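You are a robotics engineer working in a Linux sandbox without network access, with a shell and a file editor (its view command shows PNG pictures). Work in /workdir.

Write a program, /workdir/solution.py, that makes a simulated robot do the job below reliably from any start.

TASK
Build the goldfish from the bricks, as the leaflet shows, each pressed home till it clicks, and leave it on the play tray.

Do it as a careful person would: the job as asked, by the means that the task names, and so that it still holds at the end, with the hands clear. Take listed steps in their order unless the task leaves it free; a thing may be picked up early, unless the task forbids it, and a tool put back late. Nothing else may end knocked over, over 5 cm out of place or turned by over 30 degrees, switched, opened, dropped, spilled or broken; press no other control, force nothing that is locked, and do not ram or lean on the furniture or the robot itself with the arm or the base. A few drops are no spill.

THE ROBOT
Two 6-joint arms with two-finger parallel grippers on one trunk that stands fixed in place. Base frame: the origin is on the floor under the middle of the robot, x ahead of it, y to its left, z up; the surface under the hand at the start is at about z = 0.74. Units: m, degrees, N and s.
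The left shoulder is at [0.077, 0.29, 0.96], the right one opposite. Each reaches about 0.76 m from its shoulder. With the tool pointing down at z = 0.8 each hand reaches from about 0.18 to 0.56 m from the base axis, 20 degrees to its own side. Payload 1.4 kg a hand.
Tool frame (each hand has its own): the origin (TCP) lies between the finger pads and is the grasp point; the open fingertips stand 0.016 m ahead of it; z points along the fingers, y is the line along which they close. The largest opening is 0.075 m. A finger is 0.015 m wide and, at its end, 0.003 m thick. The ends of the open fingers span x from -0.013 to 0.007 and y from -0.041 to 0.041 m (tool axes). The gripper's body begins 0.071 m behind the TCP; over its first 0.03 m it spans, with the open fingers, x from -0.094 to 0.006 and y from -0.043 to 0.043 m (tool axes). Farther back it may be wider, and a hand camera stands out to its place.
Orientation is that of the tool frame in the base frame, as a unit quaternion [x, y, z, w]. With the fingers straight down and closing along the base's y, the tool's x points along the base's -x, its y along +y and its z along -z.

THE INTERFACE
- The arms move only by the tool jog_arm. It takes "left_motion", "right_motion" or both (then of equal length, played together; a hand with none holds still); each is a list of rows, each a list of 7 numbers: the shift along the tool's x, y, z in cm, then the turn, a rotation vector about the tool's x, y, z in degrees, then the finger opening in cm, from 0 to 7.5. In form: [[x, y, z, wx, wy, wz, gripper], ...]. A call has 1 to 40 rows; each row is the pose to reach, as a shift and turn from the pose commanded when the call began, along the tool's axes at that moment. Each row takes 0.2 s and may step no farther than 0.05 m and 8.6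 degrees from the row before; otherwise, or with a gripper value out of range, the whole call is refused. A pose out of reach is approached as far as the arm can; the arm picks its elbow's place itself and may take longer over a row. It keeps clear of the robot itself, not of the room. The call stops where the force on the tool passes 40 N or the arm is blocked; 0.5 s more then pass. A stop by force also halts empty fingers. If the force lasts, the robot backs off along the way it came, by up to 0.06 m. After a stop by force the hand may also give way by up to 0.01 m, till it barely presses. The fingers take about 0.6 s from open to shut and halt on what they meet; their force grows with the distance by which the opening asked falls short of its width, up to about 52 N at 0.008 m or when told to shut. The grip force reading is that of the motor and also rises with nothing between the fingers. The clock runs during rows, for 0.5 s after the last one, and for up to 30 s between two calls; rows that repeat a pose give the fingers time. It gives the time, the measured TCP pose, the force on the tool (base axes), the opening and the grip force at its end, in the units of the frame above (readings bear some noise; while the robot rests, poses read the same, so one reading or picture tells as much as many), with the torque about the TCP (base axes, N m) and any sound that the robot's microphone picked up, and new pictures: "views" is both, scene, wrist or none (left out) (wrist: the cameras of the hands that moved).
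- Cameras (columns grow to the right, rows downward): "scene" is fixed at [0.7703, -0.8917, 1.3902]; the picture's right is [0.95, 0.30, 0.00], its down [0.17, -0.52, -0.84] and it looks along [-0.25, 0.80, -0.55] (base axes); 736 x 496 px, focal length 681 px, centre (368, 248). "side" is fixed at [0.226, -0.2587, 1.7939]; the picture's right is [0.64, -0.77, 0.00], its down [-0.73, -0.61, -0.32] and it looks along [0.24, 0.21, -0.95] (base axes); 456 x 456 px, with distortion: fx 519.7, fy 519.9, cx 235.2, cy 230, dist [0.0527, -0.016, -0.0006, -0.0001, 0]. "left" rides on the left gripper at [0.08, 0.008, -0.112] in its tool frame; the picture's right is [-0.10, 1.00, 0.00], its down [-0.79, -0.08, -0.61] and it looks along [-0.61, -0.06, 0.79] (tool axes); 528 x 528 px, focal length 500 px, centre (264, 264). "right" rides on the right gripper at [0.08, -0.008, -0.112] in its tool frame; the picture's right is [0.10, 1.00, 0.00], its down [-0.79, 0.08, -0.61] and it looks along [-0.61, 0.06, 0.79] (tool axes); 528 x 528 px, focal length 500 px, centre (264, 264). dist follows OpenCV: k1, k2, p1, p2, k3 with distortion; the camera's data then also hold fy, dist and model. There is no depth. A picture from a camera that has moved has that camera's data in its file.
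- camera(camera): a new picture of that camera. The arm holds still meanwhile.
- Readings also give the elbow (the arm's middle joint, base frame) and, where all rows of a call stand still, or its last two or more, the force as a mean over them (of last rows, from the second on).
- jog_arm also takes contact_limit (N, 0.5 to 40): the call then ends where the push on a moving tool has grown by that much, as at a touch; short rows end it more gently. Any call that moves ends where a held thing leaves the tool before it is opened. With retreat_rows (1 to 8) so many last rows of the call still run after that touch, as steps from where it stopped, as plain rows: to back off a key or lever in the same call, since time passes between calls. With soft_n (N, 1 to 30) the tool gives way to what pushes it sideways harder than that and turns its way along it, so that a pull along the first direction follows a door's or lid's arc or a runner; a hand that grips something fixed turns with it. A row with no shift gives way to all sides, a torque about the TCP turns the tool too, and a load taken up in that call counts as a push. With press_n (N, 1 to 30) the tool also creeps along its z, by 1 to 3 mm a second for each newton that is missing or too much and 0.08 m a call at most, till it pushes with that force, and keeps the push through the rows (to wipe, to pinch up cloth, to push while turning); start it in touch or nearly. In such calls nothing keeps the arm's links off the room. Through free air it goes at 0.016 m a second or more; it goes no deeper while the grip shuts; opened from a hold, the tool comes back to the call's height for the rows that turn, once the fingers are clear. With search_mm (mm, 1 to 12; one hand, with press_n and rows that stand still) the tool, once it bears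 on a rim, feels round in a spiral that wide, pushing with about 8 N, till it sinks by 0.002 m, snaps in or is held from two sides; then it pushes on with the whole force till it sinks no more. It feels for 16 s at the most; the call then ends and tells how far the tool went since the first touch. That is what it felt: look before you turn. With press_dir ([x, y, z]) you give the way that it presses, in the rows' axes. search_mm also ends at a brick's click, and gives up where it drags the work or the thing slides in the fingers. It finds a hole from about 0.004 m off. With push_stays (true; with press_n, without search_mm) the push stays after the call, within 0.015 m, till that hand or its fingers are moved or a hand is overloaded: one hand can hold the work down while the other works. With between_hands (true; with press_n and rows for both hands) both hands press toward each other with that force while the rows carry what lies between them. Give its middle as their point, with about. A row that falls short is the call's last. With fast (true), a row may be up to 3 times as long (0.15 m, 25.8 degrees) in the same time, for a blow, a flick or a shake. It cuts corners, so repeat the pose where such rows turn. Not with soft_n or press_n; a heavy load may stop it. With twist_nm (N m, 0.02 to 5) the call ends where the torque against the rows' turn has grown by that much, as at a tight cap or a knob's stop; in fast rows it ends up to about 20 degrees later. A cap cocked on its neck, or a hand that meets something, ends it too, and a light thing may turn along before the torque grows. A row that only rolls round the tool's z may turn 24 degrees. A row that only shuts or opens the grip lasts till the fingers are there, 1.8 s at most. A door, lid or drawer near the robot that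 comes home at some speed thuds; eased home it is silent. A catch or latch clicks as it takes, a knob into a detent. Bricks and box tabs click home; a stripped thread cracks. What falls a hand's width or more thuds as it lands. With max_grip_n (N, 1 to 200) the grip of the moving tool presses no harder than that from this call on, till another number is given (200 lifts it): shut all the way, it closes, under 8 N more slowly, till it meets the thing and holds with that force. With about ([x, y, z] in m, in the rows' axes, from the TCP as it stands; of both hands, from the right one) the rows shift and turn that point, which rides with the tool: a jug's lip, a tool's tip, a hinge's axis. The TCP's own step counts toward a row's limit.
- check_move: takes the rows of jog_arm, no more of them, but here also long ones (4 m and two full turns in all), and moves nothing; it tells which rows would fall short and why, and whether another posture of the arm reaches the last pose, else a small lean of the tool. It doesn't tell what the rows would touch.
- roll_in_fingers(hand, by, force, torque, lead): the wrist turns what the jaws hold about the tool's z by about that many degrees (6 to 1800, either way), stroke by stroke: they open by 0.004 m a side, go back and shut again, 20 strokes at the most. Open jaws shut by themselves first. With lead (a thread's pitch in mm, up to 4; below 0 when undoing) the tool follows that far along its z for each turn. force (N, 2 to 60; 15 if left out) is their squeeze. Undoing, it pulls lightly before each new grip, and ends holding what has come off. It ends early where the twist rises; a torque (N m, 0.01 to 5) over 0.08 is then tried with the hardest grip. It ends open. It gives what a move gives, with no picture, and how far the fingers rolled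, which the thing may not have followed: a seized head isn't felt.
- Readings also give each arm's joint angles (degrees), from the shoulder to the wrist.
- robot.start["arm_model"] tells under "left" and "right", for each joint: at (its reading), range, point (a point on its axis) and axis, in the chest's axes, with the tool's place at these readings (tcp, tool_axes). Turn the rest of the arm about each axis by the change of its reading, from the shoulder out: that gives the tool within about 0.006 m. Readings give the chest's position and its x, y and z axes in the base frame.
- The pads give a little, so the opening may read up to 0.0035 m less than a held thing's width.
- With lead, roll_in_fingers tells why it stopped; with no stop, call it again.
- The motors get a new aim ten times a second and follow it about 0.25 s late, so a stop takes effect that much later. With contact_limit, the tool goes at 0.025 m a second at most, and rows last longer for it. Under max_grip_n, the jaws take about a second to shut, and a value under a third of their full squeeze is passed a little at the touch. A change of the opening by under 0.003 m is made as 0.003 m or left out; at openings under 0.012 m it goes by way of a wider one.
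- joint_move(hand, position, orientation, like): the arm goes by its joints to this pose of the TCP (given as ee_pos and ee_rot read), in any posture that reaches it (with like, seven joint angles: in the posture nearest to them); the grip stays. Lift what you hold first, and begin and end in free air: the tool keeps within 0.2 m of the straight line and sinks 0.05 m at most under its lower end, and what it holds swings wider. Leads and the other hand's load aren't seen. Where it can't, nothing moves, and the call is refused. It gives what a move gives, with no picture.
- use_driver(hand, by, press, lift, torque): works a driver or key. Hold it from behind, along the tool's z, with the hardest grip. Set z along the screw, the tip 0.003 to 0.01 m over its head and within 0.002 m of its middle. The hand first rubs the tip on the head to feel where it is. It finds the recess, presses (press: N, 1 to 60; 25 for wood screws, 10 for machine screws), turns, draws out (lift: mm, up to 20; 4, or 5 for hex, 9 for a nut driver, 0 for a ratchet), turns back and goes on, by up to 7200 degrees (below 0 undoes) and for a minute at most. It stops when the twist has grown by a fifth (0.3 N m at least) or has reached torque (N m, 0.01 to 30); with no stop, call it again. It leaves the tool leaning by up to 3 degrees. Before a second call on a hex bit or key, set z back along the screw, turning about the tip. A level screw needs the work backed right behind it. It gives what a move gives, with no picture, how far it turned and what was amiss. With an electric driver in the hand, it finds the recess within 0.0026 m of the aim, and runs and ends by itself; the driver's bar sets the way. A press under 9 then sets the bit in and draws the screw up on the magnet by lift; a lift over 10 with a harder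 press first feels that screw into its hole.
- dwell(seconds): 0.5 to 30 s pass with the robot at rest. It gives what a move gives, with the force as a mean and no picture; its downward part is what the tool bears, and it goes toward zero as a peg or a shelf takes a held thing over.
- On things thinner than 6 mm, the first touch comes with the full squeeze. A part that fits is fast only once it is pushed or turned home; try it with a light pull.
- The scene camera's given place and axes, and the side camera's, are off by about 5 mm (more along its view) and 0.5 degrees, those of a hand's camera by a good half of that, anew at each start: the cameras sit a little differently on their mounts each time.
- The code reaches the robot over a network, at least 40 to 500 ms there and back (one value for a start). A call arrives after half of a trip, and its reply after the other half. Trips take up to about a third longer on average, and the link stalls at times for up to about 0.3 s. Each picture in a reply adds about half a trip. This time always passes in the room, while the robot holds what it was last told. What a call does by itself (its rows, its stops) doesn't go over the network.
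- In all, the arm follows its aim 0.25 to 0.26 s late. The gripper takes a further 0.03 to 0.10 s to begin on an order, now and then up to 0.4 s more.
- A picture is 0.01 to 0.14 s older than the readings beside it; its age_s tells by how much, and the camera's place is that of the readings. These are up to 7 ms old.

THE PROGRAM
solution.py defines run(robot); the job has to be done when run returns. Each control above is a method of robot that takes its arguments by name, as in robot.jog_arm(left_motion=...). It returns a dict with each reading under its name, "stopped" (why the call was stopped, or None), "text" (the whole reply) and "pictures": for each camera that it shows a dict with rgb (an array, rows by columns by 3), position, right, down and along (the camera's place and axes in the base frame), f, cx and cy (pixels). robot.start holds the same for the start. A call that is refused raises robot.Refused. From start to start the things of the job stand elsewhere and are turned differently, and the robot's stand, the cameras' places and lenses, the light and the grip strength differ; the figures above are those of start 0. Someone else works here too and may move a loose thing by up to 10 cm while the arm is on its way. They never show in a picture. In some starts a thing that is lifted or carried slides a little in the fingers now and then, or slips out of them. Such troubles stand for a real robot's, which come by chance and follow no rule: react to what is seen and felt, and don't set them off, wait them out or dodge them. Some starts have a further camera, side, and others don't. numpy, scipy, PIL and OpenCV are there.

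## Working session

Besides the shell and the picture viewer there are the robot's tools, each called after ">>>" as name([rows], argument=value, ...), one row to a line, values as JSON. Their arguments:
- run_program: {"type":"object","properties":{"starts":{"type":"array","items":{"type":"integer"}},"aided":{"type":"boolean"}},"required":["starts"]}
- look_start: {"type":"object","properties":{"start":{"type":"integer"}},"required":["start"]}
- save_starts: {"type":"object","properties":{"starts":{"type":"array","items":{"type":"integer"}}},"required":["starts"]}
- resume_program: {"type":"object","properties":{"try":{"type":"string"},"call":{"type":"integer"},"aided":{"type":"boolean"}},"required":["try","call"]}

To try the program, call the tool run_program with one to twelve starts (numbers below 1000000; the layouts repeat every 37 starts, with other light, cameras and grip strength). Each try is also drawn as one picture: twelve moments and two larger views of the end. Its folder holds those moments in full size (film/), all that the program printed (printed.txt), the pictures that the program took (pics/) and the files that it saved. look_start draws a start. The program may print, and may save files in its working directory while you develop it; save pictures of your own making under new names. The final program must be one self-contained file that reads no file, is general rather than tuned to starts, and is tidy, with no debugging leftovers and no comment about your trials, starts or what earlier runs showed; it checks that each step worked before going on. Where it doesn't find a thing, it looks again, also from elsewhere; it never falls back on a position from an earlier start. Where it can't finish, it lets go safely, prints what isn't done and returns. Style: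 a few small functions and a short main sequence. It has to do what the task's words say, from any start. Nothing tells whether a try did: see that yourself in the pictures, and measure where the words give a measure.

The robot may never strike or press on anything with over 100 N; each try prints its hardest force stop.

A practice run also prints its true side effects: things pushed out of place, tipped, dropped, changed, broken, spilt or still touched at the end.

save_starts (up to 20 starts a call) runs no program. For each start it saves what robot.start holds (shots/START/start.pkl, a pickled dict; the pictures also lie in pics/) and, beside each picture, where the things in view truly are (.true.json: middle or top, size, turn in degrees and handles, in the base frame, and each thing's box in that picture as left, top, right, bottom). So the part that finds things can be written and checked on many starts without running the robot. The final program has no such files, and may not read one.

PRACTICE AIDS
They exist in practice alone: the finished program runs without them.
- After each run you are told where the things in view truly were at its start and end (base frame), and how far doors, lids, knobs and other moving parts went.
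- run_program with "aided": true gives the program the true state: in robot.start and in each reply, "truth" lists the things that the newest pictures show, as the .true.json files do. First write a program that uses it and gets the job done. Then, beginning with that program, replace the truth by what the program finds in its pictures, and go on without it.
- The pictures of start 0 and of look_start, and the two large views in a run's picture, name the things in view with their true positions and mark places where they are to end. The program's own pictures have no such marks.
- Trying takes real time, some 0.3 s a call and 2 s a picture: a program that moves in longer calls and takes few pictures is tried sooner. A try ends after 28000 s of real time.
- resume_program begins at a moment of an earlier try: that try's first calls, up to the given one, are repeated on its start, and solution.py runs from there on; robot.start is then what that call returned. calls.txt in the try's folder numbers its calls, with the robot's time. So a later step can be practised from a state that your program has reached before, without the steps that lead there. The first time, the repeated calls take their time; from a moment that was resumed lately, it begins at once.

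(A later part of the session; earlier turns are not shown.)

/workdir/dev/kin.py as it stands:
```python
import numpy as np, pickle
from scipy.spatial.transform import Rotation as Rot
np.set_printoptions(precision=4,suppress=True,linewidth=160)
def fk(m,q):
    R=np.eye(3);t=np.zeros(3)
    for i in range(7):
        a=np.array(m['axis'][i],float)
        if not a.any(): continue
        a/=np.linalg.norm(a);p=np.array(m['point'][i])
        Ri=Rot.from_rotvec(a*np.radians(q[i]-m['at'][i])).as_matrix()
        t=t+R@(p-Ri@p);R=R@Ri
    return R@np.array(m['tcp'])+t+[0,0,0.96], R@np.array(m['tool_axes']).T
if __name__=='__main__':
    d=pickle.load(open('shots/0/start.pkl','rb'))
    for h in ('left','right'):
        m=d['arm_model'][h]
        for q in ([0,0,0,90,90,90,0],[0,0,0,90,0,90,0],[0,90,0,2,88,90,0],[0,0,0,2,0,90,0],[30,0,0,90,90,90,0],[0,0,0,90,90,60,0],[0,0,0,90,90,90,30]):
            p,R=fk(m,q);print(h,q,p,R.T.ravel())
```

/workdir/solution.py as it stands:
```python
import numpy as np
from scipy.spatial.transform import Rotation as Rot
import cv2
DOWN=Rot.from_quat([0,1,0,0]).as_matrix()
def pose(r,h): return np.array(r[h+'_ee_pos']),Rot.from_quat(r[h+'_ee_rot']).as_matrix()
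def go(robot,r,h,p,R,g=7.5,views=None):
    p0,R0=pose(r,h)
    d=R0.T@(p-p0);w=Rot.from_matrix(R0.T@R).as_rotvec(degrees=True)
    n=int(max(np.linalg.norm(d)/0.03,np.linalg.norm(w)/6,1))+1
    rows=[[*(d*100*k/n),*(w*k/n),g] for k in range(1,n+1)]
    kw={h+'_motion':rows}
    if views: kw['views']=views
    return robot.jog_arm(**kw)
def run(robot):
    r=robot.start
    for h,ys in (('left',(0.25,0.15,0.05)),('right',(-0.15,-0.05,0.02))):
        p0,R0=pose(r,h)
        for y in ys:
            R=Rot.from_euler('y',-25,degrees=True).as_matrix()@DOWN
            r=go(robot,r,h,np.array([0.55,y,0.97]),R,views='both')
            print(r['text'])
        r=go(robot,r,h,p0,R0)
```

View /workdir/dev/v.png

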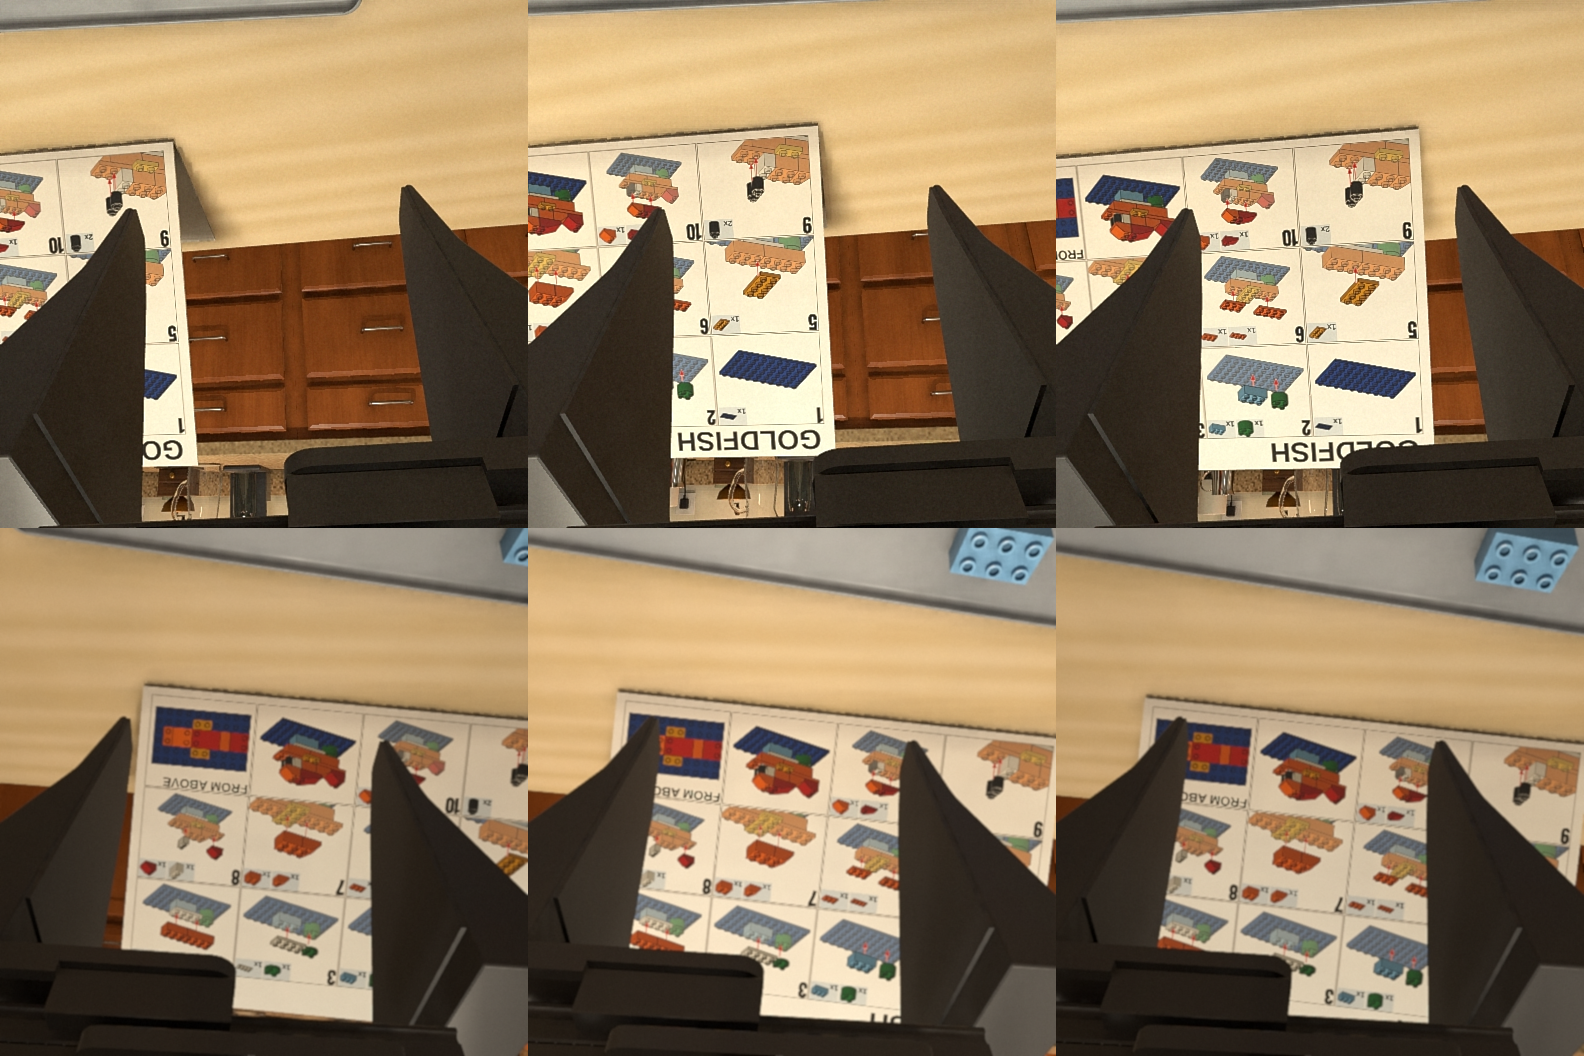

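```bash
cd /workdir; cat > dev/m3.py <<'E'
import pickle, numpy as np, cv2, json
def proj(p,X):
    d=X-p['position'];z=d@p['along'];x=d@p['right']/z;y=d@p['down']/z
    if 'dist' in p:
        k=p['dist'];r2=x*x+y*y;s=1+k[0]*r2+k[1]*r2**2;x,y=x*s,y*s
    return np.stack([x*p['f']+p['cx'],y*p.get('fy',p['f'])+p['cy']],-1)
ims=[]
for s in range(37):
    d=pickle.load(open(f'shots/{s}/start.pkl','rb'))
    p=d['pictures']['side']
    xs=1.1-np.arange(200)*0.004; ys=0.55-np.arange(275)*0.004
    X=np.stack([*np.meshgrid(xs,ys,indexing='ij'),np.full((200,275),0.742)],-1)
    uv=proj(p,X).astype(np.float32)
    im=cv2.remap(p['rgb'][...,::-1].copy(),uv[...,0],uv[...,1],cv2.INTER_LINEAR)
    for x in (0.7,0.8): cv2.line(im,(0,int((1.1-x)/0.004)),(275,int((1.1-x)/0.004)),(0,255,255),1)
    cv2.putText(im,str(s),(5,25),0,0.8,(0,255,255),2)
    ims.append(im)
    def sharp(c):
        g=cv2.cvtColor(d['pictures'][c]['rgb'],cv2.COLOR_RGB2GRAY).astype(np.float32)
        a=np.abs(cv2.Sobel(g,cv2.CV_32F,1,0))[220:400];b=np.abs(cv2.Sobel(cv2.GaussianBlur(g,(0,0),2),cv2.CV_32F,1,0))[220:400]
        return round(float(a.max(1).mean()/b.max(1).mean()),2)
    print(s,sharp('left'),sharp('right'),end=' | ')
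while len(ims)%6: ims.append(ims[0]*0)
cv2.imwrite('dev/v.png',np.vstack([np.hstack(ims[i:i+6]) for i in range(0,len(ims),6)]))
E
python3 dev/m3.py
```

```text
0 2.77 2.52 | 1 2.98 2.15 | 2 2.32 2.34 | 3 2.17 3.25 | 4 2.78 2.03 | 5 3.04 2.89 | 6 3.07 2.03 | 7 1.99 3.27 | 8 2.56 2.72 | 9 2.33 2.87 | 10 2.52 2.97 | 11 2.93 3.21 | 12 2.24 3.16 | 13 3.27 2.18 | 14 3.11 2.93 | 15 2.89 2.11 | 16 2.75 2.83 | 17 3.08 2.17 | 18 2.68 3.04 | 19 2.69 2.95 | 20 2.9 3.09 | 21 3.23 3.29 | 22 3.11 2.84 | 23 2.23 2.26 | 24 2.71 2.94 | 25 2.14 3.05 | 26 2.9 2.93 | 27 3.03 2.92 | 28 3.07 2.88 | 29 3.27 3.05 | 30 2.52 2.95 | 31 2.94 2.29 | 32 3.25 2.16 | 33 2.84 2.56 | 34 2.88 2.76 | 35 2.55 2.9 | 36 2.85 2.85 | 
```

View /workdir/dev/v.png

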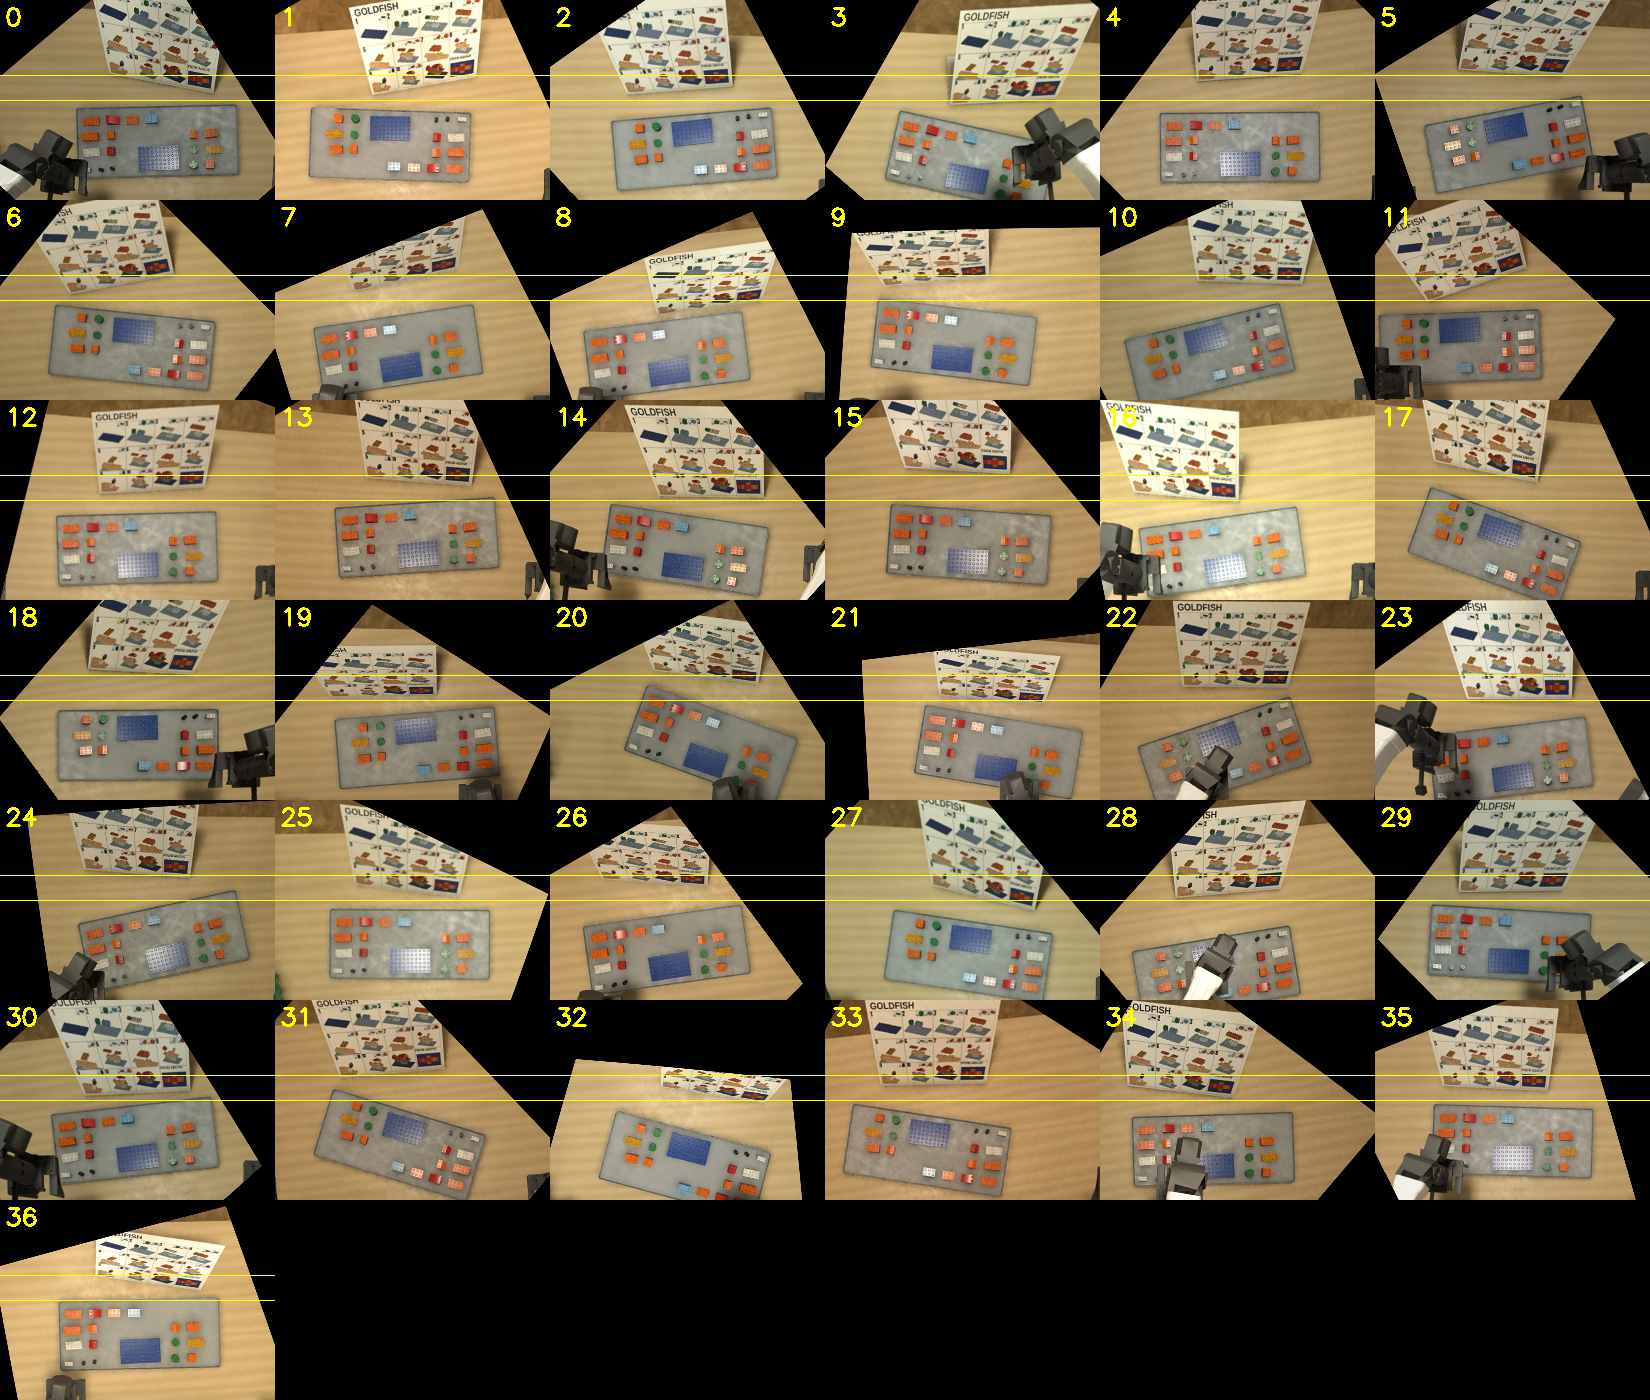

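```bash
cd /workdir; cat >> dev/kin.py <<'E'
def ik(h,p,R):
    sy=0.3 if h=='left' else -0.3
    x,z=R[:,0],R[:,2]
    W=p-0.044*x-0.1662*z-[0.06,sy,0.96]
    az=np.arctan2(W[1],W[0]);u=np.array([np.cos(az),np.sin(az),0]);v=np.array([-u[1],u[0],0])
    d=np.array([z@u,z[2]]);d/=np.linalg.norm(d)
    P=np.array([W@u-0.02,W[2]])-0.0741*d
    r=np.linalg.norm(P)
    a,b=0.264,0.2522
    rr=min(r,a+b-1e-6)
    bend=np.degrees(np.arccos((rr*rr-a*a-b*b)/(2*a*b)))
    q2=np.degrees(np.arctan2(P[0],P[1])-np.arccos((a*a+rr*rr-b*b)/(2*a*rr)))
    q3=bend+13.76
    q4=np.degrees(np.arctan2(d[0],d[1]))%360-q2-q3
    side=np.degrees(np.arcsin(z@v))
    x0=d[1]*u-d[0]*np.array([0,0,1.])
    y0=np.cross(z,x0)
    roll=np.degrees(np.arctan2(x@y0,x@x0))
    return r,np.degrees(az),q2,q3,q4,side,roll
E
cat > dev/m4.py <<'E'
import sys; sys.path.insert(0,'dev')
from kin import *
import cv2
d=pickle.load(open('shots/21/start.pkl','rb'))
for h in ('left','right'):
    for q in ([20,30,0,70,40,70,25],[-20,60,0,40,60,100,-65]):
        p,R=fk(d['arm_model'][h],q);print(h,q,np.array(ik(h,p,R)))
im=d['pictures']['scene']['rgb'][...,::-1]
cv2.imwrite('dev/v.png',cv2.resize(im[:340,:300],None,fx=3,fy=3,interpolation=cv2.INTER_CUBIC))
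E
python3 dev/m4.py
```

```text
left [20, 30, 0, 70, 40, 70, 25] [  0.4554 -19.9942  30.0157  69.9749  40.0117 -20.0009 -25.0039]
left [-20, 60, 0, 40, 60, 100, -65] [ 0.5028 20.0049 60.0073 39.9817 60.0115  9.9995 64.9937]
right [20, 30, 0, 70, 40, 70, 25] [ 0.4553 20.0093 30.0188 69.9806 40.0076 19.9924 25.0077]
right [-20, 60, 0, 40, 60, 100, -65] [  0.5027 -20.001   60.0097  39.999   59.9999 -10.0009 -64.9972]
```

View /workdir/dev/v.png

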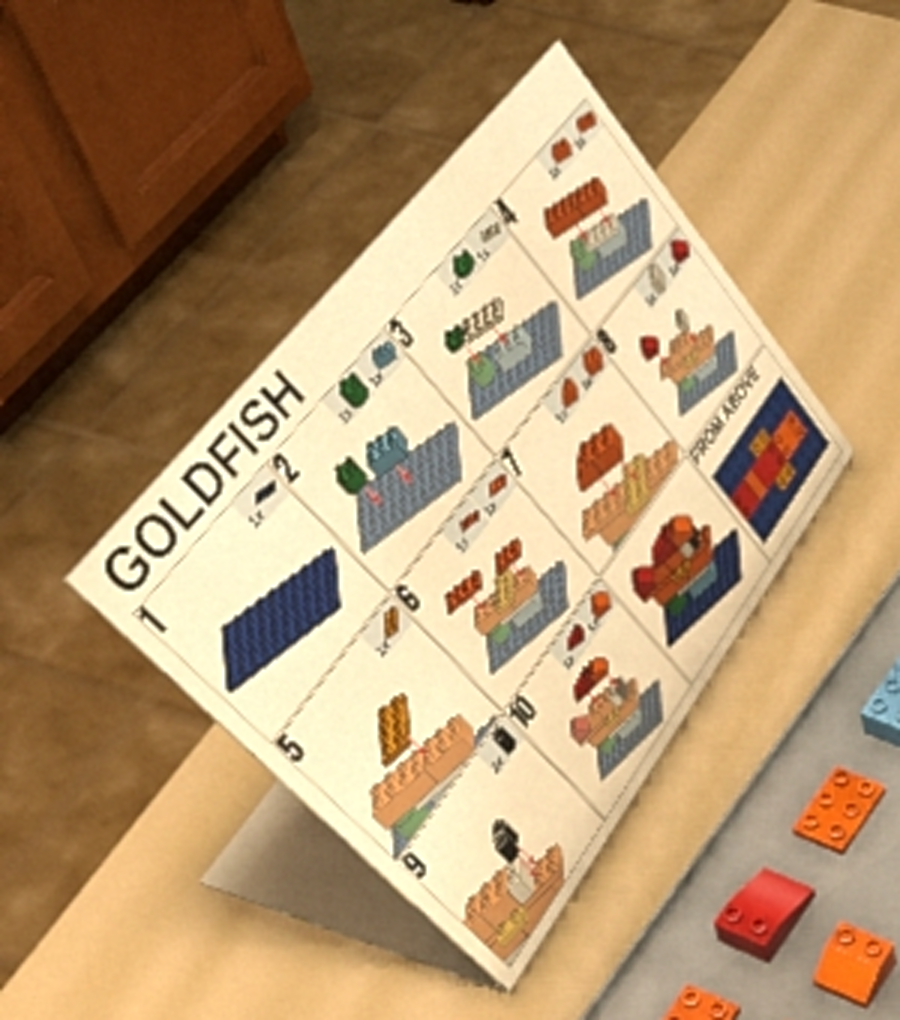

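```bash
cd /workdir; cat > dev/m5.py <<'E'
import sys; sys.path.insert(0,'dev')
from kin import *
import cv2
from scipy.optimize import least_squares
d=pickle.load(open('shots/21/start.pkl','rb'))
p=d['pictures']['scene']
def proj(p,X):
    d=X-p['position'];z=d@p['along'];return np.stack([d@p['right']/z*p['f']+p['cx'],d@p['down']/z*p['f']+p['cy']],-1)
uv=np.array([[67,578],[558,40],[852,457],[512,992]])/3
def corners(a):
    x,y,yaw,lean,w,h=a
    ex=np.array([np.sin(yaw),-np.cos(yaw),0]);f=np.array([np.cos(yaw),np.sin(yaw),0]);ey=f*np.sin(lean)+np.array([0,0,np.cos(lean)])
    o=np.array([x,y,0.744]);return np.array([o+ey*h,o+ey*h+ex*w,o+ex*w,o])
r=least_squares(lambda a:(proj(p,corners(a))-uv).ravel(),[.7,.1,0,.5,.4,.3]);print(r.x,r.fun);C=corners(r.x);print(C)
TL,TR,BR,BL=C;n=np.cross(BR-BL,TL-BL);n/=np.linalg.norm(n);print(n)
DOWN=Rot.from_quat([0,1,0,0]).as_matrix()
rng=np.random.default_rng(0)
plan=[]
for row in range(3):
  for col in range(4):
    c=BL+(BR-BL)*(0.02+(col+.5)*0.24)+(TL-BL)*(0.025+(2.5-row)*0.288)
    best=None
    for h in ('left','right'):
      s=1 if h=='left' else -1
      cp=np.array([0.08,0.008*s,-0.112]);al=np.array([-.61,-.06*s,.79]);dn=np.array([-.79,-.08*s,-.61])
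      for k in range(6000):
        R=Rot.from_euler('ZYZ',[rng.uniform(-50,50),-rng.uniform(15,85),rng.uniform(-30,30)],degrees=True).as_matrix()@DOWN
        dist=rng.uniform(0.14,0.33)
        v=al+dn*rng.uniform(-0.25,0.0);v/=np.linalg.norm(v)
        tcp=c-R@v*dist-R@cp
        if tcp[2]<0.80 or (tcp+R@cp)[2]<0.81: continue
        if min((tcp+R@np.array([0,yy,0.016])-BL)@n for yy in(-.04,.04))<0.025: continue
        rr,az,q2,q3,q4,side,roll=ik(h,tcp,R)
        if rr>0.508 or abs(q4)>83 or q2>112: continue
        sc=(-(R@v)@n)**0.7/dist
        if best is None or sc>best[0]: best=(sc,h,dist,tcp,R,c)
    print(row,col,best[:4]);plan.append((best[1],best[3].round(4).tolist(),Rot.from_matrix(best[4]).as_quat().round(5).tolist()))
pickle.dump((C,plan),open('dev/leaf.pkl','wb'))
src=open('solution.py').read().split('def run')[0]
open('solution.py','w').write(src+'PLAN='+repr(plan)+'''
def run(robot):
    r=robot.start
    for h in ('right','left'):
        p0,R0=pose(r,h)
        for i,(hh,p,q) in enumerate(PLAN):
            if hh!=h: continue
            R=Rot.from_quat(q).as_matrix();p=np.array(p)
            r=go(robot,r,h,p+[-.02,0,0.0],R)
            r=go(robot,r,h,p,R,views='wrist')
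            cv2.imwrite(f'panel{i}.png',r['pictures'][h]['rgb'][...,::-1])
        p,R=pose(r,h)
        r=go(robot,r,h,np.array([0.55,p[1],0.93]),R)
        r=go(robot,r,h,np.array([0.3,0.45 if h=='left' else -.45,0.95]),R0)
''')
E
python3 dev/m5.py
```

```text
[ 0.7082  0.0903 -0.0728  0.5123  0.415   0.3013] [ 0.2595 -0.382  -0.2285  0.2726  0.1557 -0.364  -0.2227  0.4987]
[[ 0.8555  0.0796  1.0066]
 [ 0.8253 -0.3344  1.0066]
 [ 0.678  -0.3236  0.744 ]
 [ 0.7082  0.0903  0.744 ]]
[-0.8693  0.0634  0.4902]
0 0 (np.float64(4.042665587584685), 'left', 0.20703369093420165, array([0.7399, 0.0378, 0.9547]))
0 1 (np.float64(4.3622944870765945), 'right', 0.19936317654464802, array([ 0.7405, -0.0754,  0.9588]))
0 2 (np.float64(4.924997652834143), 'right', 0.1786303942336881, array([ 0.755 , -0.1747,  0.9635]))
0 3 (np.float64(5.167349905368532), 'right', 0.17760808211347184, array([ 0.7506, -0.2757,  0.9694]))
1 0 (np.float64(5.026850461967643), 'left', 0.16992007767207476, array([0.7328, 0.0328, 0.8866]))
1 1 (np.float64(5.1507581109551035), 'right', 0.17244879407012859, array([ 0.7257, -0.0721,  0.8867]))
1 2 (np.float64(5.292542330417505), 'right', 0.17611160944578555, array([ 0.7184, -0.1735,  0.8917]))
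1 3 (np.float64(5.6454436700038295), 'right', 0.17272790962624981, array([ 0.7194, -0.2634,  0.8946]))
2 0 (np.float64(5.14444458427753), 'left', 0.18579914873838493, array([0.685 , 0.0426, 0.8173]))
2 1 (np.float64(5.345512431786259), 'right', 0.18262817572992526, array([ 0.6826, -0.0743,  0.8256]))
2 2 (np.float64(5.550254414315715), 'right', 0.17542187711236684, array([ 0.6812, -0.1643,  0.8152]))
2 3 (np.float64(5.464773911286885), 'right', 0.17917870437469247, array([ 0.6708, -0.269 ,  0.8128]))
```

>>> run_program(starts=[21])

```text
start 21: the program ran to its end; ended at 52 s after 28 calls; force stops 0; side effects: none; picture: runs/005_start21/film.png
truly, at the start (base frame, m): play tray top [0.487, -0.144, 0.744], turned -99.0 degrees; blue base plate middle [0.421, -0.134, 0.749], turned 82.0 degrees; light blue two-by-three brick middle [0.575, -0.137, 0.756], turned -100.0 degrees; green round brick middle [0.368, -0.265, 0.756], turned -98.0 degrees; white two-by-four building plate middle [0.491, 0.121, 0.749], turned -96.0 degrees; green round plate middle [0.429, -0.278, 0.749], turned 83.0 degrees; orange two-by-four brick middle [0.551, 0.113, 0.756], turned 82.0 degrees; orange two-by-three brick middle [0.478, -0.355, 0.756], turned 84.0 degrees; yellow two-by-four building plate middle [0.415, -0.356, 0.749], turned 81.0 degrees; orange two-by-three building plate middle [0.587, -0.06, 0.749], turned -100.0 degrees; orange two-by-four building plate middle [0.612, 0.1, 0.749], turned -98.0 degrees; orange two-by-two brick middle [0.358, -0.331, 0.756], turned -102.0 degrees; orange two-by-two sloped brick middle [0.486, -0.289, 0.756], turned -101.0 degrees; red two-by-two sloped brick middle [0.481, 0.045, 0.756], turned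 78.0 degrees; white one-by-two brick middle [0.425, 0.152, 0.756], turned -102.0 degrees; black round brick middle [0.416, 0.095, 0.756], turned 83.0 degrees
truly, at the end (base frame, m): play tray top [0.487, -0.144, 0.744], turned -99.0 degrees; blue base plate middle [0.421, -0.134, 0.749], turned 82.0 degrees; light blue two-by-three brick middle [0.575, -0.137, 0.756], turned -100.0 degrees; green round brick middle [0.368, -0.265, 0.756], turned -98.0 degrees; white two-by-four building plate middle [0.491, 0.121, 0.749], turned -96.0 degrees; green round plate middle [0.429, -0.278, 0.749], turned 83.0 degrees; orange two-by-four brick middle [0.551, 0.113, 0.756], turned 82.0 degrees; orange two-by-three brick middle [0.478, -0.355, 0.756], turned 84.0 degrees; yellow two-by-four building plate middle [0.415, -0.356, 0.749], turned 81.0 degrees; orange two-by-three building plate middle [0.587, -0.06, 0.749], turned -100.0 degrees; orange two-by-four building plate middle [0.612, 0.1, 0.749], turned -98.0 degrees; orange two-by-two brick middle [0.358, -0.331, 0.756], turned -102.0 degrees; orange two-by-two sloped brick middle [0.486, -0.289, 0.756], turned -101.0 degrees; red two-by-two sloped brick middle [0.481, 0.045, 0.756], turned 78.0 degrees; white one-by-two brick middle [0.425, 0.152, 0.756], turned -102.0 degrees; black round brick middle [0.416, 0.095, 0.756], turned 83.0 degrees
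```

```bash
cd /workdir; ls runs/005_start21; python3 -c "
import cv2,glob,numpy as np
for k in range(3):
    ims=[cv2.resize(cv2.imread(f'runs/005_start21/panel{i}.png')[::-1,::-1][120:528,60:468],None,fx=2,fy=2,interpolation=cv2.INTER_CUBIC) for i in range(4*k,4*k+4)]
    cv2.imwrite(f'dev/v{k}.png',np.vstack([np.hstack(ims[i:i+2]) for i in range(0,len(ims),2)]))
"
```

```text
calls.txt
film
film.png
panel0.png
panel1.png
panel10.png
panel11.png
panel2.png
panel3.png
panel4.png
panel5.png
panel6.png
panel7.png
panel8.png
panel9.png
pics
printed.txt
solution.py
```

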